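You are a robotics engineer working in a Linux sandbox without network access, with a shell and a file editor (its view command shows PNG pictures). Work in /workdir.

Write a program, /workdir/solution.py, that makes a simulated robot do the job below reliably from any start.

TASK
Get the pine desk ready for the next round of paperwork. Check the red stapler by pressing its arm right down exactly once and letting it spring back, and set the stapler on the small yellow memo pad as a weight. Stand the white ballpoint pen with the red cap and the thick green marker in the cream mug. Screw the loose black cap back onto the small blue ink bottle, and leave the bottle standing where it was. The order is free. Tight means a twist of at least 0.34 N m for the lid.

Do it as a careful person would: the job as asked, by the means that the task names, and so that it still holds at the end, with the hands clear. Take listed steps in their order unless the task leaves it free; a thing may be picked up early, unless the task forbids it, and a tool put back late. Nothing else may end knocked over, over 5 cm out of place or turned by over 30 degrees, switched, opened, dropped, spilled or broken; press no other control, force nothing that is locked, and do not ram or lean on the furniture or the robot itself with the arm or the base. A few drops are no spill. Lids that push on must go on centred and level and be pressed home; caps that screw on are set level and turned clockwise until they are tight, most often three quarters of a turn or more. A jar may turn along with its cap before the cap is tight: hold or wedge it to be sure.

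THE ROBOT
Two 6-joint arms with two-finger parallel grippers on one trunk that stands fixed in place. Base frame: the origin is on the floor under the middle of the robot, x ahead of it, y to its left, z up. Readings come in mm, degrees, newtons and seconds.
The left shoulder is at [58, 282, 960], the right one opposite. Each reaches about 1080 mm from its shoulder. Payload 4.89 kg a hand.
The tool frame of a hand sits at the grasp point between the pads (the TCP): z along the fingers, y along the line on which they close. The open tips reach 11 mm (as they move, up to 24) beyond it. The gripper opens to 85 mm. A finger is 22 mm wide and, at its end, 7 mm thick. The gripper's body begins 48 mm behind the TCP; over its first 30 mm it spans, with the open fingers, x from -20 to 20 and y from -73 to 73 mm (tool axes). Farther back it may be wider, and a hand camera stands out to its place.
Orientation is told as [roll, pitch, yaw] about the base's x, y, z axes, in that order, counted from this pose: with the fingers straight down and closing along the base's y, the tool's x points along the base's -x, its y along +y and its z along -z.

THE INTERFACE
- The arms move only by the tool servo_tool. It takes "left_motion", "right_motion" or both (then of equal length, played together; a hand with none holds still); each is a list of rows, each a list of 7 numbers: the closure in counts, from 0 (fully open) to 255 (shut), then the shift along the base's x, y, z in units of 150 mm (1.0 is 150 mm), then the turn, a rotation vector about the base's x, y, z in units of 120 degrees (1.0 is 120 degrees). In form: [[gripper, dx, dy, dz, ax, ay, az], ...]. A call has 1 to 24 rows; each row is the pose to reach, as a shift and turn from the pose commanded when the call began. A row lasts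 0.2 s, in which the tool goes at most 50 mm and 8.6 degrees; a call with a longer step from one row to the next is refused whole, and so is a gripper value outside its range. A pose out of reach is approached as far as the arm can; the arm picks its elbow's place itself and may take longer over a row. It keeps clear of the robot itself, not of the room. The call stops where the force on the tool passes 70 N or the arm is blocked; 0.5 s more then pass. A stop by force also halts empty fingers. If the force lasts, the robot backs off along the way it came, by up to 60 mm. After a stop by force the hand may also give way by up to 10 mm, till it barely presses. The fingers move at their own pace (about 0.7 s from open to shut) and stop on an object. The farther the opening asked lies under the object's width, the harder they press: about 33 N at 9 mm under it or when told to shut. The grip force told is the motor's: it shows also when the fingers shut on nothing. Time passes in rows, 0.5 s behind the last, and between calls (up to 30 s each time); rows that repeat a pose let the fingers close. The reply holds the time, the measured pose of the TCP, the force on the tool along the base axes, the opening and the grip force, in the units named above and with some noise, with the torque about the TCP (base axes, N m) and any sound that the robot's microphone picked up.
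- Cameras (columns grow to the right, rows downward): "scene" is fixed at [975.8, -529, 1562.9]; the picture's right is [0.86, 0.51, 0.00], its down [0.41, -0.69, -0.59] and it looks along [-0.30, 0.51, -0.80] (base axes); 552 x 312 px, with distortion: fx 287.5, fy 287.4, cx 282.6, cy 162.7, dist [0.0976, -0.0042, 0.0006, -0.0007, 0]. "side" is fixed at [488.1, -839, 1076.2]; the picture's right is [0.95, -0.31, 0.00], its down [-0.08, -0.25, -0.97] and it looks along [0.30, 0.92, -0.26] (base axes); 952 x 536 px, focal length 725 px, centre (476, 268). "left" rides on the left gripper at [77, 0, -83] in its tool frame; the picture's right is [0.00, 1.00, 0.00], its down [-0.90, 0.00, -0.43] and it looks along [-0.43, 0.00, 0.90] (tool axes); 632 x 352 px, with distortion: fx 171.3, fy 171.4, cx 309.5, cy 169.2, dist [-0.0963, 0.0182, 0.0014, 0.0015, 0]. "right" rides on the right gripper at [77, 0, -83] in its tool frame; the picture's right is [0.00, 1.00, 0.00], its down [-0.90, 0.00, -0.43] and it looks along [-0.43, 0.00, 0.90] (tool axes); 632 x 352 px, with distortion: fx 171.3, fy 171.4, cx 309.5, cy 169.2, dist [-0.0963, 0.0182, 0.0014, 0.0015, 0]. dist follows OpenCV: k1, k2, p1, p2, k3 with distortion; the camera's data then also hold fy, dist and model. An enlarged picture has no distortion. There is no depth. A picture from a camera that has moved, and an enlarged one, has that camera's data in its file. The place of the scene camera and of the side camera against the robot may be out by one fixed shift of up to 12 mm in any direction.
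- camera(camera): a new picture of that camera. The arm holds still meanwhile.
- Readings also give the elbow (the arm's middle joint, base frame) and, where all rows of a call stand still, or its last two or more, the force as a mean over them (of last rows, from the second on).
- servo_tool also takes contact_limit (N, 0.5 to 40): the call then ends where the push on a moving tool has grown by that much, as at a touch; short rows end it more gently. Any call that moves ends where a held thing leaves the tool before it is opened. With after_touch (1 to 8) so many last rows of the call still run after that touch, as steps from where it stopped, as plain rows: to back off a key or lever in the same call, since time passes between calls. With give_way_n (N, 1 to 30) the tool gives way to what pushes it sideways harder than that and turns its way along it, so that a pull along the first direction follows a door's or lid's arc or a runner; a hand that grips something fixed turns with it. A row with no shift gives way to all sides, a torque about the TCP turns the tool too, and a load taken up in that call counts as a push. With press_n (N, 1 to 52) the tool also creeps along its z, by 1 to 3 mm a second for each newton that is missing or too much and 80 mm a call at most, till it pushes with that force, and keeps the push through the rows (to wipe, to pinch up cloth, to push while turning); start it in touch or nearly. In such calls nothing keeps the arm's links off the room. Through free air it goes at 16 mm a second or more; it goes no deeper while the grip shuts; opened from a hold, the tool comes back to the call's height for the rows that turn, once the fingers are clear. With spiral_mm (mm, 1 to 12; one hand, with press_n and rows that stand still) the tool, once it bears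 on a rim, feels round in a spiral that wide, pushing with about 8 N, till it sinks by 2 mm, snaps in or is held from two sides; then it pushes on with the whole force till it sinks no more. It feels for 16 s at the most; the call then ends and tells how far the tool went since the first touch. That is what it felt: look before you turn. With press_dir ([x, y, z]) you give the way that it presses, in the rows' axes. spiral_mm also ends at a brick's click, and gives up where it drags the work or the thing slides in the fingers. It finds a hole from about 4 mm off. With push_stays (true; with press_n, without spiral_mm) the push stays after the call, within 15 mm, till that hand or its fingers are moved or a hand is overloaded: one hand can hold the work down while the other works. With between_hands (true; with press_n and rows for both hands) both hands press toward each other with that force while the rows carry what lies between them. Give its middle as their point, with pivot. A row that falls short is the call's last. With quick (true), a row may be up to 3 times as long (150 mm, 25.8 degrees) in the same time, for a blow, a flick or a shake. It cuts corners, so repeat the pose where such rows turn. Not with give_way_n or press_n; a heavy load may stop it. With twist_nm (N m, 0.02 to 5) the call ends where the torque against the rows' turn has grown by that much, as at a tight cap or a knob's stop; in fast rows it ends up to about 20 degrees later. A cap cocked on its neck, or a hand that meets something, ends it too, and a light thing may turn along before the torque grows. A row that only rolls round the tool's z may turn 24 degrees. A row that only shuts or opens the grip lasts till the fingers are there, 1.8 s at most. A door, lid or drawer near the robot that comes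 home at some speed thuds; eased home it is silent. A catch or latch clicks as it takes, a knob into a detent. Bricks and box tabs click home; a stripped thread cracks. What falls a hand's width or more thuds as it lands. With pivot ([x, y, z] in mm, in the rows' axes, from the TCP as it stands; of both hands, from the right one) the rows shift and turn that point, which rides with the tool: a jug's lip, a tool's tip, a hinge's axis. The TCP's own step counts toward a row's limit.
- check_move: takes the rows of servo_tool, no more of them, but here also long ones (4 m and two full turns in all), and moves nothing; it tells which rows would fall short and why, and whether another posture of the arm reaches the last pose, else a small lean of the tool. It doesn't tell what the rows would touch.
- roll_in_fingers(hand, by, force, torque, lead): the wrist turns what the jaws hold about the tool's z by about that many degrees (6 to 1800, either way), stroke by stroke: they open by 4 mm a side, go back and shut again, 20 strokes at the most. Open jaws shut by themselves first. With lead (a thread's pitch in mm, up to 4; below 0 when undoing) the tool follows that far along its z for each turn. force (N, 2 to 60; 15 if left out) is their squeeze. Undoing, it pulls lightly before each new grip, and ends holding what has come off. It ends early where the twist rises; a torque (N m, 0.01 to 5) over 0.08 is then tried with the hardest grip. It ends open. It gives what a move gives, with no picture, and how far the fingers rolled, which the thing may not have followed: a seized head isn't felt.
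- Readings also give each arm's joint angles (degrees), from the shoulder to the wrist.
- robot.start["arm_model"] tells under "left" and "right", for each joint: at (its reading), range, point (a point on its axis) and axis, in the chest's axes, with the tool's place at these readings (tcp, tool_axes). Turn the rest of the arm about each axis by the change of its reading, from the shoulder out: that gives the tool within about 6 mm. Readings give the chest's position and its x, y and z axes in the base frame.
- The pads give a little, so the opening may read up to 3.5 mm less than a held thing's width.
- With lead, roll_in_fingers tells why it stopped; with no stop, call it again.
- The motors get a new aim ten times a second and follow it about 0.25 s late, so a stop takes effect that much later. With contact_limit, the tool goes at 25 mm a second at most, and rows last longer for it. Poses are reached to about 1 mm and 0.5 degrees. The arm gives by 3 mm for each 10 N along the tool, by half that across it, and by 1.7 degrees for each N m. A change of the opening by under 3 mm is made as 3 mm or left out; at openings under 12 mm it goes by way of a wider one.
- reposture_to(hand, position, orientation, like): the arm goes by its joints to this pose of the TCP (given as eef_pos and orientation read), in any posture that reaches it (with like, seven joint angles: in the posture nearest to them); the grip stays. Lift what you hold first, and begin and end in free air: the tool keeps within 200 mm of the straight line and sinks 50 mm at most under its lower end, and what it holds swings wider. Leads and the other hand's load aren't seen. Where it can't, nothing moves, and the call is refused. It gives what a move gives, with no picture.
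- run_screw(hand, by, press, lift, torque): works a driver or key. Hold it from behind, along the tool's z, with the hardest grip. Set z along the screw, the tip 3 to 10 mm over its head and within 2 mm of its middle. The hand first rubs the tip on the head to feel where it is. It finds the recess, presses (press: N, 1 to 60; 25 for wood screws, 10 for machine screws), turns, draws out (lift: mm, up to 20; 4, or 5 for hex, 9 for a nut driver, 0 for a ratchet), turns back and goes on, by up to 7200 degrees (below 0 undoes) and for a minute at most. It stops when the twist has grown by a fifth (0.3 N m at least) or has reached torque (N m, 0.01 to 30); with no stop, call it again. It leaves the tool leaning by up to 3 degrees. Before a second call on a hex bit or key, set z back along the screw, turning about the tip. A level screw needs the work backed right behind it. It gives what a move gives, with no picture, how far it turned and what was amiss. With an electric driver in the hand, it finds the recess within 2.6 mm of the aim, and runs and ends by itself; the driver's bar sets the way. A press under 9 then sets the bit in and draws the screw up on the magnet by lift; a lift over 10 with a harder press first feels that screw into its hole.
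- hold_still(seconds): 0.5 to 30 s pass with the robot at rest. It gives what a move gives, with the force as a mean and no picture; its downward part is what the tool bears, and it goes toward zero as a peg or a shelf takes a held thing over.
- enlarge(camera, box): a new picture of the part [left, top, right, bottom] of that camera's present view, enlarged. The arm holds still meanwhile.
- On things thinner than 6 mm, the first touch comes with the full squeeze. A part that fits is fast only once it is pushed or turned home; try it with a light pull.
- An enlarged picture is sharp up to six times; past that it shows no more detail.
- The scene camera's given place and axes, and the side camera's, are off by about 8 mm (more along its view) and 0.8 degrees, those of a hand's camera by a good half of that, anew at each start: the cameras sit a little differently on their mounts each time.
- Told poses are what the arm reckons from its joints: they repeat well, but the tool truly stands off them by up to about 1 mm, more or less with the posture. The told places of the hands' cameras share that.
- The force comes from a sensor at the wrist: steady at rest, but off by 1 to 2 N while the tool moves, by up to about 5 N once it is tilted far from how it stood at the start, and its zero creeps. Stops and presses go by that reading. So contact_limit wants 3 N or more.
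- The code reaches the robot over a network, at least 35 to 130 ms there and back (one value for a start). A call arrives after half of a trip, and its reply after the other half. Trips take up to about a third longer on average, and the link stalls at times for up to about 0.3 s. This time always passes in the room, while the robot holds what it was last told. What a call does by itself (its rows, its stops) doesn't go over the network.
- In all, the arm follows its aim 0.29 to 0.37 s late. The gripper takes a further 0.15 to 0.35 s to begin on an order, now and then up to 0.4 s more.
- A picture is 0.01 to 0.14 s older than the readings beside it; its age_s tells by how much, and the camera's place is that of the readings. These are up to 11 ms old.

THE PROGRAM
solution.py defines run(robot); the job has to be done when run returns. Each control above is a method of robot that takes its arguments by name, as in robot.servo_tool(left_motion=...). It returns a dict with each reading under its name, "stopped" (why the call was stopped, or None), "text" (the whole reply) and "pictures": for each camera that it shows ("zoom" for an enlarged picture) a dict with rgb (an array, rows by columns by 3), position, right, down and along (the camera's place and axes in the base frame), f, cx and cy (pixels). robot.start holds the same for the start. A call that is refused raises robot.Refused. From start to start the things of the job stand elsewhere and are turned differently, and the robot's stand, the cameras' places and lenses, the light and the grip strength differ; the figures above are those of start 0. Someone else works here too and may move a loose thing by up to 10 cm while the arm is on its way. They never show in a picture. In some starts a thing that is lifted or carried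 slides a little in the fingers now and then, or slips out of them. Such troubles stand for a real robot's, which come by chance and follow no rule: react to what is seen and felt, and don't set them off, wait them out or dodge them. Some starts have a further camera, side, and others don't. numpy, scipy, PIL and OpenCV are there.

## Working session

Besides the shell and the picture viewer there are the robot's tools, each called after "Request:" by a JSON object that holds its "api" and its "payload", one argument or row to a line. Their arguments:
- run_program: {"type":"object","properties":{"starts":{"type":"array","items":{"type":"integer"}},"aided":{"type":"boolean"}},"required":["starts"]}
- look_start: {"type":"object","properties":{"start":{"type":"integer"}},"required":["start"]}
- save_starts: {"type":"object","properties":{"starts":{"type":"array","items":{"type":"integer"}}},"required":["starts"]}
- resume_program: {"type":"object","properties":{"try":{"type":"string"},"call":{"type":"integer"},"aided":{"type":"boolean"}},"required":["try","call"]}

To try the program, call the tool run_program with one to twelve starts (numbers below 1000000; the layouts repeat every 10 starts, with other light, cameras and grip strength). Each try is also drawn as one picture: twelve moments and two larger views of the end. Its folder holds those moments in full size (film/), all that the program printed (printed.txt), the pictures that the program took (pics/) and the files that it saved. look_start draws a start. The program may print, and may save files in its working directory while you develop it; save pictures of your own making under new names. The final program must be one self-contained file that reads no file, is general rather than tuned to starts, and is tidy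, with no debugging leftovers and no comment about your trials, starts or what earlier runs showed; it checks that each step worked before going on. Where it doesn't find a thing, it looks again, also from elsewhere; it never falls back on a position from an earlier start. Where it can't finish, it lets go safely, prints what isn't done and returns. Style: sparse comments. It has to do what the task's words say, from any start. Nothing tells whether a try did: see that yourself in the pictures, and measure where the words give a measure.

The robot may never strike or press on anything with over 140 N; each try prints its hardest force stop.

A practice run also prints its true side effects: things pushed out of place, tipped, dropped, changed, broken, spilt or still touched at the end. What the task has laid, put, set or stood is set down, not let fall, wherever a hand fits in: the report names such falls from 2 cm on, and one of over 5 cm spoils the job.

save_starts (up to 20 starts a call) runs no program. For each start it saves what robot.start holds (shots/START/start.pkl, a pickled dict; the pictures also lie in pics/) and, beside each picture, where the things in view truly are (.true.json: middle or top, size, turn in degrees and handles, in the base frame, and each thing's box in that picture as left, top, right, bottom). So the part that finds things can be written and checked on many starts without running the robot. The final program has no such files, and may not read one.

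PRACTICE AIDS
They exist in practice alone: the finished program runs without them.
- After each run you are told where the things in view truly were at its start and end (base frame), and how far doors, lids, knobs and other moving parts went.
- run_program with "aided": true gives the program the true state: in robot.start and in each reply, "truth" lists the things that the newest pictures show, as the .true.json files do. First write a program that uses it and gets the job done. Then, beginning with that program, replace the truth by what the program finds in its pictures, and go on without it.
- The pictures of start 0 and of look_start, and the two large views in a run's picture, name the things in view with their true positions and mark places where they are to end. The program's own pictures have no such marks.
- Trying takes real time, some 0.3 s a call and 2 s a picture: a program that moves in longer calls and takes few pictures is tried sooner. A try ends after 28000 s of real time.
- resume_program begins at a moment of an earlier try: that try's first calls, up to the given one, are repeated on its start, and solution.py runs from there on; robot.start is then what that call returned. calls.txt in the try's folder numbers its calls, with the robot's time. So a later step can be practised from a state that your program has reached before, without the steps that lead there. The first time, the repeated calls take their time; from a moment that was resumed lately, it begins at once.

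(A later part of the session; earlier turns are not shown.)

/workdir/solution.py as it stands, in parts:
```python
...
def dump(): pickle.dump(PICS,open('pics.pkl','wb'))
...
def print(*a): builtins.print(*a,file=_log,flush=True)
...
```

```bash
cd /workdir; df -h . | tail -1; mkdir -p src; cat > src/1_arm.py <<'E'
"""Tidy the desk: cap the ink bottle, check and place the stapler, stand two pens in the mug.

Lengths are in mm and angles in degrees, in the base frame unless named otherwise.
"""
import itertools
from collections import namedtuple

import cv2
import numpy as np
from scipy.optimize import least_squares
from scipy.spatial.transform import Rotation

UP = np.array([0.0, 0.0, 1.0])
DOWN = np.diag([-1.0, 1.0, -1.0])
CAMERA = np.array([77.0, 0.0, -83.0])
MAX_STRETCH = 803.0
MAX_ROLL = 165.0

Pose = namedtuple("Pose", "p R")


class Failed(Exception):
    """A step did not work out; it may be tried again after a new look."""


def unit(v):
    return np.asarray(v, float) / max(np.linalg.norm(v), 1e-9)


def wrap(angle):
    return (angle + 180.0) % 360.0 - 180.0


def heading(yaw):
    return np.array([np.cos(np.radians(yaw)), np.sin(np.radians(yaw)), 0.0])


def bearing(v):
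    return np.degrees(np.arctan2(v[1], v[0]))


def apart(a, b):
    return float(np.hypot(a[0] - b[0], a[1] - b[1]))


def turn(axis, angle):
    return cv2.Rodrigues(unit(axis) * np.radians(angle))[0]


def rotvec(R):
    return Rotation.from_matrix(R).as_rotvec(degrees=True)


def attitude(yaw, tilt=0.0):
    """Fingers down and tilted toward the heading yaw; the camera trails behind them."""
    return turn(UP, yaw) @ turn([0, 1, 0], -tilt) @ DOWN


def raised(pose, dz):
    return Pose(pose.p + UP * dz, pose.R)


def swung(pose, centre, angle):
    Q = turn(UP, angle)
    return Pose(centre + Q @ (pose.p - centre), Q @ pose.R)


def tip_reach(opening):
    return float(np.interp(opening, [0, 15, 30, 42, 60, 85], [23.7, 23.7, 23.2, 22.0, 18.4, 10.6]))


class Arm:
    """One arm: its kinematics, the pose last commanded and the latest readings."""

    def __init__(self, robot, side):
        self.robot, self.side = robot, side
        self.sign = 1.0 if side == "left" else -1.0
        model = robot.start["arm_model"][side]
        points, axes = np.array(model["point"]), np.array(model["axis"])
        self.base = points[0] + robot.start["chest position"]
        self.offset = (points[5] - points[0]) @ axes[1]
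        self.wrist_link = abs((points[6] - points[5]) @ axes[5])
        self.hand_length = abs((model["tcp"] - points[5]) @ axes[6])
        self.read(robot.start)
        self.pose = self.measured
        self.opening = self.width
        self.mount = np.zeros(6)

    def read(self, reply):
        def get(name):
            return np.array(reply[f"{self.side}_{name}"], float)

        R = Rotation.from_euler("xyz", get("orientation"), degrees=True).as_matrix() @ DOWN
        self.measured = Pose(get("eef_pos"), R)
        self.force, self.moment, self.width = get("contact_force"), get("moment"), float(get("width"))

    def wrist(self, pose):
        """The wrist's centre, the normal of the arm's plane and the axis of the last but one joint."""
        centre = pose.p - self.hand_length * pose.R[:, 2]
        skew = np.degrees(np.arcsin(np.clip(self.offset / apart(centre, self.base), -1, 1)))
        normal = heading(bearing(centre - self.base) - skew + 90.0)
        return centre, normal, unit(np.cross(pose.R[:, 2], normal))

    def roll(self, pose):
        axis = self.wrist(pose)[2]
        return bearing([-axis @ pose.R[:, 0], -axis @ pose.R[:, 1]])

    def reaches(self, *poses):
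        for pose in poses:
            centre, normal, axis = self.wrist(pose)
            stretch = np.linalg.norm(centre - self.wrist_link * axis - self.offset * normal - self.base)
            if not 300 < stretch < MAX_STRETCH or abs(self.roll(pose)) > MAX_ROLL or abs(normal @ pose.R[:, 2]) > 0.9:
                return False
        return True

    def path(self, start, end, step=45.0, swing=8.0):
        """Poses along a straight line, rolling the way round that the last joint allows."""
        z0, z1 = start.R[:, 2], end.R[:, 2]
        axis = np.cross(z0, z1)
        lean = bearing([z0 @ z1, np.linalg.norm(axis)])
        x = (turn(axis, lean) @ start.R).T @ end.R[:, 0]
        by_joint = self.roll(end) - self.roll(start)
        spin = by_joint + wrap(-bearing(x) - by_joint)
        count = int(np.ceil(max(np.linalg.norm(end.p - start.p) / step, np.hypot(lean, spin) / swing, 1)))
        return [Pose(start.p + (end.p - start.p) * t, turn(axis, lean * t) @ turn(-z0, spin * t) @ start.R)
                for t in np.arange(1, count + 1) / count]

    def follow(self, poses, **limits):
        """Play the poses; returns why the motion was stopped, or None."""
        counts = float(np.clip(round(255 - 3 * self.opening), 0, 255))
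        for first in range(0, len(poses), 24):
            part, start = poses[first:first + 24], self.pose
            rows = [[counts, *((q.p - start.p) / 150).tolist(), *(rotvec(q.R @ start.R.T) / 120).tolist()] for q in part]
            reply = self.robot.servo_tool(**{f"{self.side}_motion": rows}, **limits)
            self.read(reply)
            if reply["stopped"] or "out of reach" in reply["text"]:
                self.pose = self.measured
                return reply["stopped"] or "out of reach"
            self.pose = part[-1]
        return None

    def move(self, *goals, step=45.0, swing=8.0):
        legs = zip((self.pose, *goals), goals)
        stopped = self.follow([q for a, b in legs for q in self.path(a, b, step, swing)] + [goals[-1]])
        if stopped:
            raise Failed(f"the {self.side} arm was stopped: {stopped}")

    def feel(self, goal, force=4.0, step=4.0):
        """Go slowly toward the goal; returns whether something was touched on the way."""
        stopped = self.follow(self.path(self.pose, goal, step), contact_limit=force)
        if stopped and "as much as was asked" not in stopped:
            raise Failed(f"the {self.side} arm was stopped: {stopped}")
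        return bool(stopped)

    def settle(self, goal, within=0.35):
        """Reach the goal in free air and trim away what the servo leaves over."""
        self.move(goal, step=20.0)
        for _ in range(3):
            if np.linalg.norm(self.measured.p - goal.p) < within:
                break
            self.pose = self.measured
            self.move(goal)

    def jaws(self, opening):
        self.opening = opening
        self.follow([self.pose])
E
cat > dev/shim.py <<'E'

# ---- development shim
import pickle as _pk, builtins as _b, time as _t
_log=open('log.txt','w'); _REC=[]; _S={'truth':{}, 'n':0, 'clock':0}
np.set_printoptions(precision=1,suppress=True,linewidth=200)
def log(*a): _b.print(f"[{_S['n']} {_S['clock']:.0f}]",*[round(float(x),2) if isinstance(x,(float,np.floating)) else x for x in a],file=_log,flush=True)
class _Spy:
    def __init__(s,r):
        s._r=r; s.start=r.start; s.Refused=r.Refused; s._see(r.start)
    def _see(s,r):
        for t in r.get('truth') or []: _S['truth'][t['name']+('_top' if 'top' in t else '')]=t
        _S['clock']=r.get('clock',_S['clock'])
    def __getattr__(s,n):
        f=getattr(s._r,n)
        def g(**k):
            r=f(**k); _S['n']+=1; s._see(r)
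            ex=[l for l in r['text'].split('\n') if not l.startswith(('left_','right_','chest','clock')) and 'joints allow' not in l and 'as much as was asked' not in l]
            if ex and n not in('camera','enlarge'): log('  !',n,[e[:200] for e in ex])
            return r
        return g
def _keep(pic,side,pose,tag):
    d=dict(pic); d['png']=cv2.imencode('.png',d.pop('rgb'))[1]
    _REC.append(dict(pic=d,side=side,pose=tuple(pose),tag=tag,truth=dict(_S['truth']),n=_S['n']))
def _dump(): _pk.dump(_REC,open('rec.pkl','wb'))
E
cat > dev/e5.py <<'E'
def run(robot):
    robot=_Spy(robot)
    L,R=Arm(robot,'left'),Arm(robot,'right')
    def snap(a,tag,box=None):
        if box: p=robot.enlarge(camera=a.side,box=box)['pictures']['zoom']
        else: p=robot.camera(camera=a.side)['pictures'][a.side]
        _keep(p,a.side,a.measured,tag); return p
    def park(a): a.move(Pose(np.array([600,a.sign*420,1020.]),attitude(0)))
    park(R)
    for a in (L,R):
        s=a.sign
        for x,y,z,yaw,tilt in ((830,470,1000,0,0),(820,240,1000,0,0),(790,20,1000,0,5),(790,130,980,75,15),(800,300,980,-80,15)):
            q=Pose(np.array([x,s*y,z],float),attitude(s*yaw,tilt)); log(a.reaches(q),a.roll(q)); a.move(q); log(a.measured.p)
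            snap(a,'survey',[136,0,492,198])
        for n in (('ink bottle','lid','memo pad','stapler') if a is L else ('ballpoint pen','mug','marker')):
            c=np.array(_S['truth'][n]['centre'],float); z0=_S['truth'][n]['foot_top_z'][0]
            yaw=bearing(c-a.base)
            for tilt,ob in ((0,5),(0,15),(10,20),(20,30)):
                Rm=attitude(yaw,tilt); eye=np.array([*c[:2],z0+260])-heading(yaw)*(z0+260-c[2])*np.tan(np.radians(ob))
                q=Pose(eye-Rm@CAMERA,Rm)
                if a.reaches(q): break
            log(n,tilt,ob); a.move(q)
            v=169+171*np.tan(np.radians(ob-tilt-25.5)); h=40 if n in('lid','ink bottle') else 75
            snap(a,n,[int(310-h*1.795),int(v-h),int(310+h*1.795),int(v+h)])
        park(a)
    _dump()
E
cat src/1_arm.py dev/shim.py dev/e5.py > solution.py
```

```text
/dev/vda        252G  1.6G   80G   2% /
```

Request:
{"api": "run_program", "payload": {
  "starts": [0,1,2,3,4,5,6,7,8,9],
  "aided": true
}}

```text
start 0: the program ran to its end; ended at 53 s after 37 calls; force stops 0; side effects: none; picture: runs/007_start0/film.png
truly, at the start (base frame, mm): stapler arm middle [843.0, -35.0, 784.0], turned to -0.0 degrees (shut 0.0, open 7.0); stapler middle [849.0, -35.0, 765.0], turned -92.0 degrees; memo pad middle [874.0, 134.0, 752.0], turned -92.0 degrees; ballpoint pen middle [736.0, -140.0, 752.0], turned 88.0 degrees; mug top [783.0, -233.0, 755.0], turned -92.0 degrees; marker middle [777.0, -373.0, 755.0], turned 96.0 degrees; ink bottle middle [748.0, 312.0, 774.0], turned -30.0 degrees; mug middle [782.0, -251.0, 795.0], turned -92.0 degrees; lid middle [743.0, 98.0, 753.0], turned -92.0 degrees; green phone stand back rest middle [981.0, 218.0, 798.0], turned to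 27.0 degrees (shut 10.0, open 84.0); green phone stand middle [982.0, 218.0, 755.0], turned -92.0 degrees; tape dispenser middle [790.0, 601.0, 779.0], turned 178.0 degrees; blue phone stand back rest middle [975.0, -324.0, 798.0], turned to 27.0 degrees (shut 10.0, open 84.0); tape roll middle [791.0, 638.0, 787.0], turned -92.0 degrees
truly, at the end (base frame, mm): stapler arm middle [843.0, -35.0, 784.0], turned to -0.0 degrees (shut 0.0, open 7.0); stapler middle [849.0, -35.0, 765.0], turned -92.0 degrees; memo pad middle [874.0, 134.0, 752.0], turned -92.0 degrees; ballpoint pen middle [736.0, -140.0, 752.0], turned 88.0 degrees; mug top [783.0, -233.0, 755.0], turned -92.0 degrees; marker middle [777.0, -373.0, 755.0], turned 96.0 degrees; ink bottle middle [748.0, 312.0, 774.0], turned -30.0 degrees; mug middle [782.0, -251.0, 795.0], turned -92.0 degrees; tape dispenser middle [790.0, 601.0, 779.0], turned 178.0 degrees; tape roll middle [791.0, 638.0, 787.0], turned -92.0 degrees; clipboard jaw middle [935.0, 656.0, 1007.0], turned to -0.0 degrees (shut 0.0, open 22.0); letter middle [932.0, 570.0, 801.0], turned -2.0 degrees; letter middle [932.0, 580.0, 809.0], turned -2.0 degrees; letter middle [933.0, 590.0, 816.0], turned -2.0 degrees; notebook middle [933.0, 607.0, 824.0], turned -92.0 degrees; large letter middle [934.0, 628.0, 846.0], turned -2.0 degrees
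truly, parts that move: stapler arm turns from 0 (shut) to 7 (open) degrees: -0 at the start, -0 to -0 on the way, -0 at the end; green phone stand back rest turns from 10 (shut) to 84 (open) degrees: 27 at the start, 27 to 27 on the way, 27 at the end; blue phone stand back rest turns from 10 (shut) to 84 (open) degrees: 27 at the start, 27 to 27 on the way, 27 at the end; clipboard jaw turns from 0 (shut) to 22 (open) degrees: -0 at the start, -0 to -0 on the way, -0 at the end; keyboard control key slides from 0 (shut) to 3 (open) mm: -0 at the start, -0 to -0 on the way, -0 at the end; keyboard shift key slides from 0 (shut) to 3 (open) mm: -0 at the start, -0 to -0 on the way, -0 at the end; keyboard z key slides from 0 (shut) to 3 (open) mm: -0 at the start, -0 to -0 on the way, -0 at the end; keyboard x key slides from 0 (shut) to 3 (open) mm: -0 at the start, -0 to -0 on the way, -0 at the end

start 1: the program crashed; ended at 4 s after 2 calls; force stops 0; side effects: none; picture: runs/007_start1/film.png
truly, at the start (base frame, mm): stapler arm middle [856.0, -113.0, 793.0], turned to -0.0 degrees (shut 0.0, open 7.0); stapler middle [862.0, -113.0, 773.0], turned -97.0 degrees; memo pad middle [902.0, 53.0, 760.0], turned -97.0 degrees; ballpoint pen middle [740.0, -209.0, 761.0], turned 83.0 degrees; mug top [779.0, -305.0, 763.0], turned -97.0 degrees; marker middle [841.0, -496.0, 763.0], turned 117.0 degrees; ink bottle middle [935.0, 262.0, 783.0], turned -4.0 degrees; mug middle [777.0, -323.0, 804.0], turned -97.0 degrees; lid middle [768.0, 29.0, 762.0], turned -97.0 degrees; blue phone stand back rest middle [962.0, -412.0, 806.0], turned to 27.0 degrees (shut 10.0, open 84.0); blue phone stand middle [962.0, -412.0, 763.0], turned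 -112.0 degrees; green phone stand back rest middle [1016.0, 127.0, 806.0], turned to 27.0 degrees (shut 10.0, open 84.0); keyboard number pad zero key middle [1011.0, -280.0, 776.0], slid to -0.0 (shut 0.0, open 3.0); keyboard number pad three key middle [1026.0, -320.0, 776.0], slid to -0.0 (shut 0.0, open 3.0); keyboard number pad two key middle [1028.0, -301.0, 776.0], slid to -0.0 (shut 0.0, open 3.0); keyboard right key middle [1015.0, -245.0, 776.0], slid to -0.0 (shut 0.0, open 3.0)
truly, at the end (base frame, mm): stapler arm middle [856.0, -113.0, 793.0], turned to -0.0 degrees (shut 0.0, open 7.0); stapler middle [862.0, -113.0, 773.0], turned -97.0 degrees; memo pad middle [902.0, 53.0, 760.0], turned -97.0 degrees; ballpoint pen middle [740.0, -209.0, 761.0], turned 83.0 degrees; mug top [779.0, -305.0, 763.0], turned -97.0 degrees; marker middle [841.0, -496.0, 763.0], turned 117.0 degrees; ink bottle middle [935.0, 262.0, 783.0], turned -4.0 degrees; clipboard jaw middle [1008.0, 567.0, 1016.0], turned to -0.0 degrees (shut 0.0, open 22.0); tape roll middle [864.0, 562.0, 796.0], turned -97.0 degrees; tape dispenser middle [859.0, 525.0, 788.0], turned 173.0 degrees; clipboard middle [1009.0, 572.0, 897.0], turned -97.0 degrees; notebook middle [1008.0, 564.0, 885.0], turned -97.0 degrees; notebook middle [1007.0, 555.0, 875.0], turned -97.0 degrees; large letter middle [1005.0, 539.0, 855.0], turned -7.0 degrees; notebook middle [1002.0, 518.0, 832.0], turned -97.0 degrees; notebook middle [1004.0, 529.0, 837.0], turned -97.0 degrees
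truly, parts that move: stapler arm turns from 0 (shut) to 7 (open) degrees: -0 at the start, -0 to -0 on the way, -0 at the end; blue phone stand back rest turns from 10 (shut) to 84 (open) degrees: 27 at the start, 27 to 27 on the way, 27 at the end; green phone stand back rest turns from 10 (shut) to 84 (open) degrees: 27 at the start, 27 to 27 on the way, 27 at the end; keyboard number pad zero key slides from 0 (shut) to 3 (open) mm: -0 at the start, -0 to -0 on the way, -0 at the end; keyboard number pad three key slides from 0 (shut) to 3 (open) mm: -0 at the start, -0 to -0 on the way, -0 at the end; keyboard number pad two key slides from 0 (shut) to 3 (open) mm: -0 at the start, -0 to -0 on the way, -0 at the end; keyboard right key slides from 0 (shut) to 3 (open) mm: -0 at the start, -0 to -0 on the way, -0 at the end; keyboard control key slides from 0 (shut) to 3 (open) mm: -0 at the start, -0 to -0 on the way, -0 at the end
Traceback (most recent call last):
  File "solution.py", line 203, in run
    q=Pose(np.array([x,s*y,z],float),attitude(s*yaw,tilt)); log(a.reaches(q),a.roll(q)); a.move(q); log(a.measured.p)
                                                                                         ~~~~~~^^^
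  File "solution.py", line 146, in move
    raise Failed(f"the {self.side} arm was stopped: {stopped}")
<run_path>.Failed: the left arm was stopped: stopped in row 9 (left hand): the arm was blocked (forearm on something outside); the commanded pose is now the measured one

start 2: the program ran to its end; ended at 58 s after 37 calls; force stops 0; side effects: none; picture: runs/007_start2/film.png
truly, at the start (base frame, mm): stapler arm middle [905.0, -22.0, 781.0], turned to -0.0 degrees (shut 0.0, open 7.0); stapler middle [911.0, -22.0, 761.0], turned -93.0 degrees; memo pad middle [941.0, 146.0, 748.0], turned -93.0 degrees; ballpoint pen middle [795.0, -125.0, 749.0], turned 87.0 degrees; mug top [840.0, -219.0, 751.0], turned -93.0 degrees; marker middle [817.0, -610.0, 752.0], turned 70.0 degrees; ink bottle middle [898.0, 385.0, 771.0], turned -133.0 degrees; mug middle [839.0, -236.0, 792.0], turned -93.0 degrees; memory stick middle [815.0, -432.0, 629.0], turned -93.0 degrees; blue phone stand back rest middle [1029.0, -315.0, 795.0], turned to 27.0 degrees (shut 10.0, open 84.0); lid middle [809.0, 114.0, 750.0], turned -93.0 degrees; blue phone stand middle [1029.0, -315.0, 751.0], turned -108.0 degrees; tape dispenser middle [871.0, 615.0, 776.0], turned 177.0 degrees; code card middle [852.0, -545.0, 626.0], turned -93.0 degrees; mouse middle [1061.0, -462.0, 765.0], turned -68.0 degrees; mouse pad middle [1051.0, -461.0, 746.0], turned -93.0 degrees
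truly, at the end (base frame, mm): stapler arm middle [905.0, -22.0, 781.0], turned to -0.0 degrees (shut 0.0, open 7.0); stapler middle [911.0, -22.0, 761.0], turned -93.0 degrees; memo pad middle [941.0, 146.0, 748.0], turned -93.0 degrees; ballpoint pen middle [795.0, -125.0, 749.0], turned 87.0 degrees; mug top [840.0, -219.0, 751.0], turned -93.0 degrees; marker middle [817.0, -610.0, 752.0], turned 70.0 degrees; ink bottle middle [898.0, 385.0, 771.0], turned -133.0 degrees; mug middle [839.0, -236.0, 792.0], turned -93.0 degrees; tape dispenser middle [871.0, 615.0, 776.0], turned 177.0 degrees; tape roll middle [873.0, 652.0, 784.0], turned -93.0 degrees; memory stick middle [815.0, -432.0, 629.0], turned -93.0 degrees
truly, parts that move: stapler arm turns from 0 (shut) to 7 (open) degrees: -0 at the start, -0 to -0 on the way, -0 at the end; blue phone stand back rest turns from 10 (shut) to 84 (open) degrees: 27 at the start, 27 to 27 on the way, 27 at the end; clipboard jaw turns from 0 (shut) to 22 (open) degrees: -0 at the start, -0 to -0 on the way, -0 at the end; green phone stand back rest turns from 10 (shut) to 84 (open) degrees: 27 at the start, 27 to 27 on the way, 27 at the end; keyboard control key slides from 0 (shut) to 3 (open) mm: -0 at the start, -0 to -0 on the way, -0 at the end; keyboard shift key slides from 0 (shut) to 3 (open) mm: -0 at the start, -0 to -0 on the way, -0 at the end; keyboard z key slides from 0 (shut) to 3 (open) mm: -0 at the start, -0 to -0 on the way, -0 at the end; keyboard space key slides from 0 (shut) to 3 (open) mm: -0 at the start, -0 to -0 on the way, -0 at the end

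start 3: the program ran to its end; ended at 52 s after 37 calls; force stops 0; side effects: none; picture: runs/007_start3/film.png
truly, at the start (base frame, mm): stapler arm middle [882.0, -78.0, 796.0], turned to -0.0 degrees (shut 0.0, open 7.0); stapler middle [888.0, -79.0, 776.0], turned -97.0 degrees; memo pad middle [928.0, 87.0, 763.0], turned -97.0 degrees; ballpoint pen middle [766.0, -175.0, 764.0], turned 83.0 degrees; mug top [806.0, -271.0, 766.0], turned -97.0 degrees; marker middle [815.0, -573.0, 767.0], turned 9.0 degrees; ink bottle middle [834.0, 265.0, 786.0], turned -176.0 degrees; lid middle [794.0, 63.0, 765.0], turned -97.0 degrees; mug middle [803.0, -289.0, 807.0], turned -97.0 degrees
truly, at the end (base frame, mm): stapler arm middle [882.0, -78.0, 796.0], turned to -0.0 degrees (shut 0.0, open 7.0); stapler middle [888.0, -79.0, 776.0], turned -97.0 degrees; memo pad middle [928.0, 87.0, 763.0], turned -97.0 degrees; ballpoint pen middle [766.0, -175.0, 764.0], turned 83.0 degrees; mug top [806.0, -271.0, 766.0], turned -97.0 degrees; marker middle [815.0, -573.0, 767.0], turned 9.0 degrees; ink bottle middle [834.0, 265.0, 786.0], turned -176.0 degrees; mug middle [803.0, -289.0, 807.0], turned -97.0 degrees; tape dispenser middle [885.0, 560.0, 791.0], turned 173.0 degrees; tape roll middle [889.0, 597.0, 799.0], turned -97.0 degrees; blue phone stand back rest middle [989.0, -378.0, 810.0], turned to 27.0 degrees (shut 10.0, open 84.0)
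truly, parts that move: stapler arm turns from 0 (shut) to 7 (open) degrees: -0 at the start, -0 to -0 on the way, -0 at the end; blue phone stand back rest turns from 10 (shut) to 84 (open) degrees: 27 at the start, 27 to 27 on the way, 27 at the end; clipboard jaw turns from 0 (shut) to 22 (open) degrees: -0 at the start, -0 to -0 on the way, -0 at the end; green phone stand back rest turns from 10 (shut) to 84 (open) degrees: 27 at the start, 27 to 27 on the way, 27 at the end; keyboard control key slides from 0 (shut) to 3 (open) mm: -0 at the start, -0 to -0 on the way, -0 at the end; keyboard shift key slides from 0 (shut) to 3 (open) mm: -0 at the start, -0 to -0 on the way, -0 at the end; magnifier light switch slides from 0 (shut) to 12 (open) mm: 0 at the start, 0 to 0 on the way, 0 at the end; keyboard z key slides from 0 (shut) to 3 (open) mm: -0 at the start, -0 to -0 on the way, -0 at the end

start 4: the program ran to its end; ended at 52 s after 37 calls; force stops 0; side effects: none; picture: runs/007_start4/film.png
truly, at the start (base frame, mm): stapler arm middle [886.0, -35.0, 785.0], turned to -0.0 degrees (shut 0.0, open 7.0); stapler middle [893.0, -35.0, 765.0], turned -91.0 degrees; memo pad middle [917.0, 135.0, 752.0], turned -91.0 degrees; ballpoint pen middle [780.0, -141.0, 753.0], turned 89.0 degrees; mug top [828.0, -233.0, 755.0], turned -91.0 degrees; marker middle [744.0, -610.0, 756.0], turned -18.0 degrees; ink bottle middle [802.0, 390.0, 775.0], turned -75.0 degrees; mug middle [827.0, -251.0, 796.0], turned -91.0 degrees; lid middle [786.0, 98.0, 754.0], turned -91.0 degrees
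truly, at the end (base frame, mm): stapler arm middle [886.0, -35.0, 785.0], turned to -0.0 degrees (shut 0.0, open 7.0); stapler middle [893.0, -35.0, 765.0], turned -91.0 degrees; memo pad middle [917.0, 135.0, 752.0], turned -91.0 degrees; ballpoint pen middle [780.0, -141.0, 753.0], turned 89.0 degrees; mug top [828.0, -233.0, 755.0], turned -91.0 degrees; marker middle [744.0, -610.0, 756.0], turned -18.0 degrees; ink bottle middle [802.0, 390.0, 775.0], turned -75.0 degrees; mug middle [827.0, -251.0, 796.0], turned -91.0 degrees; tape dispenser middle [830.0, 601.0, 780.0], turned 179.0 degrees; tape roll middle [831.0, 638.0, 788.0], turned -91.0 degrees; memory stick middle [810.0, -448.0, 633.0], turned -91.0 degrees; clipboard jaw middle [974.0, 657.0, 1008.0], turned to -0.0 degrees (shut 0.0, open 22.0)
truly, parts that move: stapler arm turns from 0 (shut) to 7 (open) degrees: -0 at the start, -0 to -0 on the way, -0 at the end; clipboard jaw turns from 0 (shut) to 22 (open) degrees: -0 at the start, -0 to -0 on the way, -0 at the end; green phone stand back rest turns from 10 (shut) to 84 (open) degrees: 27 at the start, 27 to 27 on the way, 27 at the end; keyboard control key slides from 0 (shut) to 3 (open) mm: -0 at the start, -0 to -0 on the way, -0 at the end; keyboard shift key slides from 0 (shut) to 3 (open) mm: -0 at the start, -0 to -0 on the way, -0 at the end; keyboard z key slides from 0 (shut) to 3 (open) mm: -0 at the start, -0 to -0 on the way, -0 at the end; keyboard x key slides from 0 (shut) to 3 (open) mm: -0 at the start, -0 to -0 on the way, -0 at the end; keyboard c key slides from 0 (shut) to 3 (open) mm: -0 at the start, -0 to -0 on the way, -0 at the end

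start 5: the program ran to its end; ended at 53 s after 37 calls; force stops 0; side effects: none; picture: runs/007_start5/film.png
truly, at the start (base frame, mm): stapler arm middle [848.0, 122.0, 780.0], turned to -0.0 degrees (shut 0.0, open 7.0); stapler middle [854.0, 123.0, 760.0], turned -85.0 degrees; memo pad middle [859.0, 294.0, 747.0], turned -85.0 degrees; ballpoint pen middle [754.0, 5.0, 748.0], turned 95.0 degrees; mug top [812.0, -82.0, 750.0], turned -85.0 degrees; marker middle [940.0, -311.0, 750.0], turned 173.0 degrees; ink bottle middle [723.0, 398.0, 770.0], turned -110.0 degrees; mug middle [813.0, -99.0, 791.0], turned -85.0 degrees; lid middle [733.0, 243.0, 749.0], turned -85.0 degrees; green phone stand back rest middle [955.0, 390.0, 793.0], turned to 27.0 degrees (shut 10.0, open 84.0); green phone stand middle [956.0, 390.0, 750.0], turned -85.0 degrees
truly, at the end (base frame, mm): stapler arm middle [848.0, 122.0, 780.0], turned to -0.0 degrees (shut 0.0, open 7.0); stapler middle [854.0, 123.0, 760.0], turned -85.0 degrees; memo pad middle [859.0, 294.0, 747.0], turned -85.0 degrees; ballpoint pen middle [754.0, 5.0, 748.0], turned 95.0 degrees; mug top [812.0, -82.0, 750.0], turned -85.0 degrees; marker middle [940.0, -311.0, 750.0], turned 173.0 degrees; ink bottle middle [723.0, 398.0, 770.0], turned -110.0 degrees; lid middle [733.0, 243.0, 749.0], turned -85.0 degrees; green phone stand back rest middle [955.0, 390.0, 793.0], turned to 27.0 degrees (shut 10.0, open 84.0); tape dispenser middle [721.0, 748.0, 775.0], turned -175.0 degrees; green phone stand middle [956.0, 390.0, 750.0], turned -85.0 degrees
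truly, parts that move: stapler arm turns from 0 (shut) to 7 (open) degrees: -0 at the start, -0 to -0 on the way, -0 at the end; green phone stand back rest turns from 10 (shut) to 84 (open) degrees: 27 at the start, 27 to 27 on the way, 27 at the end; keyboard control key slides from 0 (shut) to 3 (open) mm: -0 at the start, -0 to -0 on the way, -0 at the end; keyboard shift key slides from 0 (shut) to 3 (open) mm: -0 at the start, -0 to -0 on the way, -0 at the end; magnifier light switch slides from 0 (shut) to 12 (open) mm: 0 at the start, 0 to 0 on the way, 0 at the end; keyboard space key slides from 0 (shut) to 3 (open) mm: -0 at the start, -0 to -0 on the way, -0 at the end; keyboard v key slides from 0 (shut) to 3 (open) mm: -0 at the start, -0 to -0 on the way, -0 at the end; keyboard c key slides from 0 (shut) to 3 (open) mm: -0 at the start, -0 to -0 on the way, -0 at the end

start 6: the program ran to its end; ended at 51 s after 37 calls; force stops 0; side effects: none; picture: runs/007_start6/film.png
truly, at the start (base frame, mm): stapler arm middle [907.0, -30.0, 795.0], turned to -0.0 degrees (shut 0.0, open 7.0); stapler middle [913.0, -30.0, 776.0], turned -94.0 degrees; memo pad middle [946.0, 138.0, 763.0], turned -94.0 degrees; ballpoint pen middle [794.0, -130.0, 763.0], turned 86.0 degrees; mug top [837.0, -225.0, 766.0], turned -94.0 degrees; marker middle [885.0, -394.0, 766.0], turned -126.0 degrees; ink bottle middle [946.0, 352.0, 785.0], turned -72.0 degrees; mug middle [836.0, -243.0, 806.0], turned -94.0 degrees; lid middle [813.0, 108.0, 764.0], turned -94.0 degrees
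truly, at the end (base frame, mm): stapler arm middle [907.0, -30.0, 795.0], turned to -0.0 degrees (shut 0.0, open 7.0); stapler middle [913.0, -30.0, 776.0], turned -94.0 degrees; memo pad middle [946.0, 138.0, 763.0], turned -94.0 degrees; ballpoint pen middle [794.0, -130.0, 763.0], turned 86.0 degrees; mug top [837.0, -225.0, 766.0], turned -94.0 degrees; marker middle [885.0, -394.0, 766.0], turned -126.0 degrees; ink bottle middle [946.0, 352.0, 785.0], turned -72.0 degrees; mug middle [836.0, -243.0, 806.0], turned -94.0 degrees; tape dispenser middle [884.0, 608.0, 790.0], turned 176.0 degrees; tape roll middle [887.0, 645.0, 799.0], turned -94.0 degrees
truly, parts that move: stapler arm turns from 0 (shut) to 7 (open) degrees: -0 at the start, -0 to -0 on the way, -0 at the end; clipboard jaw turns from 0 (shut) to 22 (open) degrees: -0 at the start, -0 to -0 on the way, -0 at the end; green phone stand back rest turns from 10 (shut) to 84 (open) degrees: 27 at the start, 27 to 27 on the way, 27 at the end; keyboard control key slides from 0 (shut) to 3 (open) mm: -0 at the start, -0 to -0 on the way, -0 at the end; keyboard shift key slides from 0 (shut) to 3 (open) mm: -0 at the start, -0 to -0 on the way, -0 at the end; keyboard z key slides from 0 (shut) to 3 (open) mm: -0 at the start, -0 to -0 on the way, -0 at the end; keyboard x key slides from 0 (shut) to 3 (open) mm: -0 at the start, -0 to -0 on the way, -0 at the end; keyboard c key slides from 0 (shut) to 3 (open) mm: -0 at the start, -0 to -0 on the way, -0 at the end

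start 7: the program ran to its end; ended at 53 s after 37 calls; force stops 0; side effects: none; picture: runs/007_start7/film.png
truly, at the start (base frame, mm): stapler arm middle [848.0, -38.0, 782.0], turned to -0.0 degrees (shut 0.0, open 7.0); stapler middle [854.0, -38.0, 762.0], turned -92.0 degrees; memo pad middle [881.0, 131.0, 749.0], turned -92.0 degrees; ballpoint pen middle [740.0, -143.0, 750.0], turned 88.0 degrees; mug top [786.0, -236.0, 752.0], turned -92.0 degrees; marker middle [750.0, -602.0, 752.0], turned -40.0 degrees; ink bottle middle [749.0, 379.0, 772.0], turned 104.0 degrees; mug middle [785.0, -254.0, 793.0], turned -92.0 degrees; lid middle [749.0, 96.0, 751.0], turned -92.0 degrees; blue phone stand back rest middle [977.0, -328.0, 795.0], turned to 27.0 degrees (shut 10.0, open 84.0); blue phone stand middle [977.0, -328.0, 752.0], turned -107.0 degrees
truly, at the end (base frame, mm): stapler arm middle [848.0, -38.0, 782.0], turned to -0.0 degrees (shut 0.0, open 7.0); stapler middle [854.0, -38.0, 762.0], turned -92.0 degrees; memo pad middle [881.0, 131.0, 749.0], turned -92.0 degrees; ballpoint pen middle [740.0, -143.0, 750.0], turned 88.0 degrees; mug top [786.0, -236.0, 752.0], turned -92.0 degrees; marker middle [750.0, -602.0, 752.0], turned -40.0 degrees; ink bottle middle [749.0, 379.0, 772.0], turned 104.0 degrees; mug middle [785.0, -254.0, 793.0], turned -92.0 degrees; tape dispenser middle [801.0, 598.0, 777.0], turned 178.0 degrees; tape roll middle [803.0, 636.0, 785.0], turned -92.0 degrees; clipboard jaw middle [947.0, 652.0, 1005.0], turned to -0.0 degrees (shut 0.0, open 22.0); memory stick middle [765.0, -450.0, 630.0], turned -92.0 degrees; letter middle [943.0, 566.0, 799.0], turned -2.0 degrees; letter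 middle [944.0, 576.0, 806.0], turned -2.0 degrees; letter middle [944.0, 586.0, 814.0], turned -2.0 degrees; notebook middle [945.0, 602.0, 821.0], turned -92.0 degrees
truly, parts that move: stapler arm turns from 0 (shut) to 7 (open) degrees: -0 at the start, -0 to -0 on the way, -0 at the end; blue phone stand back rest turns from 10 (shut) to 84 (open) degrees: 27 at the start, 27 to 27 on the way, 27 at the end; clipboard jaw turns from 0 (shut) to 22 (open) degrees: -0 at the start, -0 to -0 on the way, -0 at the end; green phone stand back rest turns from 10 (shut) to 84 (open) degrees: 27 at the start, 27 to 27 on the way, 27 at the end; keyboard control key slides from 0 (shut) to 3 (open) mm: -0 at the start, -0 to -0 on the way, -0 at the end; keyboard shift key slides from 0 (shut) to 3 (open) mm: -0 at the start, -0 to -0 on the way, -0 at the end; keyboard z key slides from 0 (shut) to 3 (open) mm: -0 at the start, -0 to -0 on the way, -0 at the end; keyboard x key slides from 0 (shut) to 3 (open) mm: -0 at the start, -0 to -0 on the way, -0 at the end

start 8: the program ran to its end; ended at 52 s after 37 calls; force stops 0; side effects: none; picture: runs/007_start8/film.png
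truly, at the start (base frame, mm): stapler arm middle [887.0, 21.0, 780.0], turned to -0.0 degrees (shut 0.0, open 7.0); stapler middle [893.0, 22.0, 760.0], turned -89.0 degrees; memo pad middle [910.0, 192.0, 747.0], turned -89.0 degrees; ballpoint pen middle [784.0, -89.0, 748.0], turned 91.0 degrees; mug top [836.0, -179.0, 750.0], turned -89.0 degrees; marker middle [812.0, -407.0, 750.0], turned 77.0 degrees; ink bottle middle [880.0, 288.0, 770.0], turned -51.0 degrees; lid middle [781.0, 150.0, 749.0], turned -89.0 degrees; mug middle [836.0, -197.0, 791.0], turned -89.0 degrees; tape dispenser middle [806.0, 654.0, 775.0], turned -179.0 degrees; tape roll middle [805.0, 692.0, 783.0], turned -89.0 degrees; clipboard jaw middle [948.0, 716.0, 1003.0], turned to -0.0 degrees (shut 0.0, open 22.0)
truly, at the end (base frame, mm): stapler arm middle [887.0, 21.0, 780.0], turned to -0.0 degrees (shut 0.0, open 7.0); stapler middle [893.0, 22.0, 760.0], turned -89.0 degrees; memo pad middle [910.0, 192.0, 747.0], turned -89.0 degrees; ballpoint pen middle [784.0, -89.0, 748.0], turned 91.0 degrees; mug top [836.0, -179.0, 750.0], turned -89.0 degrees; marker middle [812.0, -407.0, 750.0], turned 77.0 degrees; ink bottle middle [880.0, 288.0, 770.0], turned -51.0 degrees; tape dispenser middle [806.0, 654.0, 775.0], turned -179.0 degrees; mug middle [836.0, -197.0, 791.0], turned -89.0 degrees; tape roll middle [805.0, 692.0, 783.0], turned -89.0 degrees; lid middle [781.0, 150.0, 749.0], turned -89.0 degrees
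truly, parts that move: stapler arm turns from 0 (shut) to 7 (open) degrees: -0 at the start, -0 to -0 on the way, -0 at the end; clipboard jaw turns from 0 (shut) to 22 (open) degrees: -0 at the start, -0 to -0 on the way, -0 at the end; green phone stand back rest turns from 10 (shut) to 84 (open) degrees: 27 at the start, 27 to 27 on the way, 27 at the end; keyboard control key slides from 0 (shut) to 3 (open) mm: -0 at the start, -0 to -0 on the way, -0 at the end; keyboard shift key slides from 0 (shut) to 3 (open) mm: -0 at the start, -0 to -0 on the way, -0 at the end; keyboard z key slides from 0 (shut) to 3 (open) mm: -0 at the start, -0 to -0 on the way, -0 at the end; keyboard x key slides from 0 (shut) to 3 (open) mm: -0 at the start, -0 to -0 on the way, -0 at the end; keyboard space key slides from 0 (shut) to 3 (open) mm: -0 at the start, -0 to -0 on the way, -0 at the end

start 9: the program ran to its end; ended at 53 s after 37 calls; force stops 0; side effects: none; picture: runs/007_start9/film.png
truly, at the start (base frame, mm): stapler arm middle [871.0, 24.0, 793.0], turned to -0.0 degrees (shut 0.0, open 7.0); stapler middle [877.0, 24.0, 773.0], turned -93.0 degrees; memo pad middle [906.0, 193.0, 760.0], turned -93.0 degrees; ballpoint pen middle [762.0, -79.0, 761.0], turned 87.0 degrees; mug top [808.0, -173.0, 763.0], turned -93.0 degrees; marker middle [743.0, -536.0, 764.0], turned 71.0 degrees; ink bottle middle [887.0, 413.0, 783.0], turned -44.0 degrees; mug middle [807.0, -191.0, 804.0], turned -93.0 degrees; lid middle [774.0, 159.0, 762.0], turned -93.0 degrees
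truly, at the end (base frame, mm): stapler arm middle [871.0, 24.0, 793.0], turned to -0.0 degrees (shut 0.0, open 7.0); stapler middle [877.0, 24.0, 773.0], turned -93.0 degrees; memo pad middle [906.0, 193.0, 760.0], turned -93.0 degrees; ballpoint pen middle [762.0, -79.0, 761.0], turned 87.0 degrees; mug top [808.0, -173.0, 763.0], turned -93.0 degrees; marker middle [743.0, -536.0, 764.0], turned 71.0 degrees; ink bottle middle [887.0, 413.0, 783.0], turned -44.0 degrees; mug middle [807.0, -191.0, 804.0], turned -93.0 degrees; lid middle [774.0, 159.0, 762.0], turned -93.0 degrees; tape dispenser middle [831.0, 661.0, 788.0], turned 177.0 degrees; memory stick middle [785.0, -387.0, 641.0], turned -93.0 degrees; tape roll middle [833.0, 698.0, 796.0], turned -93.0 degrees
truly, parts that move: stapler arm turns from 0 (shut) to 7 (open) degrees: -0 at the start, -0 to -0 on the way, -0 at the end; clipboard jaw turns from 0 (shut) to 22 (open) degrees: -0 at the start, -0 to -0 on the way, -0 at the end; green phone stand back rest turns from 10 (shut) to 84 (open) degrees: 27 at the start, 27 to 27 on the way, 27 at the end; keyboard control key slides from 0 (shut) to 3 (open) mm: -0 at the start, -0 to -0 on the way, -0 at the end; keyboard shift key slides from 0 (shut) to 3 (open) mm: -0 at the start, -0 to -0 on the way, -0 at the end; keyboard space key slides from 0 (shut) to 3 (open) mm: -0 at the start, -0 to -0 on the way, -0 at the end; keyboard tab key slides from 0 (shut) to 3 (open) mm: -0 at the start, -0 to -0 on the way, -0 at the end; keyboard m key slides from 0 (shut) to 3 (open) mm: -0 at the start, -0 to -0 on the way, -0 at the end
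```

```bash
cd /workdir; ls runs/007_start1/film; python3 -c "
import pickle,cv2,numpy as np
ims=[]
for s in (3,):
  P=pickle.load(open(f'runs/007_start{s}/rec.pkl','rb'))
  ims+=[cv2.resize(cv2.imdecode(p['pic']['png'],1),(474,264),interpolation=cv2.INTER_AREA) for p in P]
import glob
ims+=[cv2.resize(cv2.imread(f)[...,::-1],(474,264),interpolation=cv2.INTER_AREA) for f in sorted(glob.glob('runs/007_start1/film/*'))[-3:]]
cv2.imwrite('v/b.png',np.vstack([np.hstack(ims[i:i+4]) for i in range(0,20,4)])[...,::-1])
"
```

```text
00_0s.png
01_0s.png
02_0s.png
03_0s.png
04_0s.png
05_0s.png
06_4s.png
07_4s.png
08_4s.png
09_4s.png
10_4s.png
11_4s.png
```

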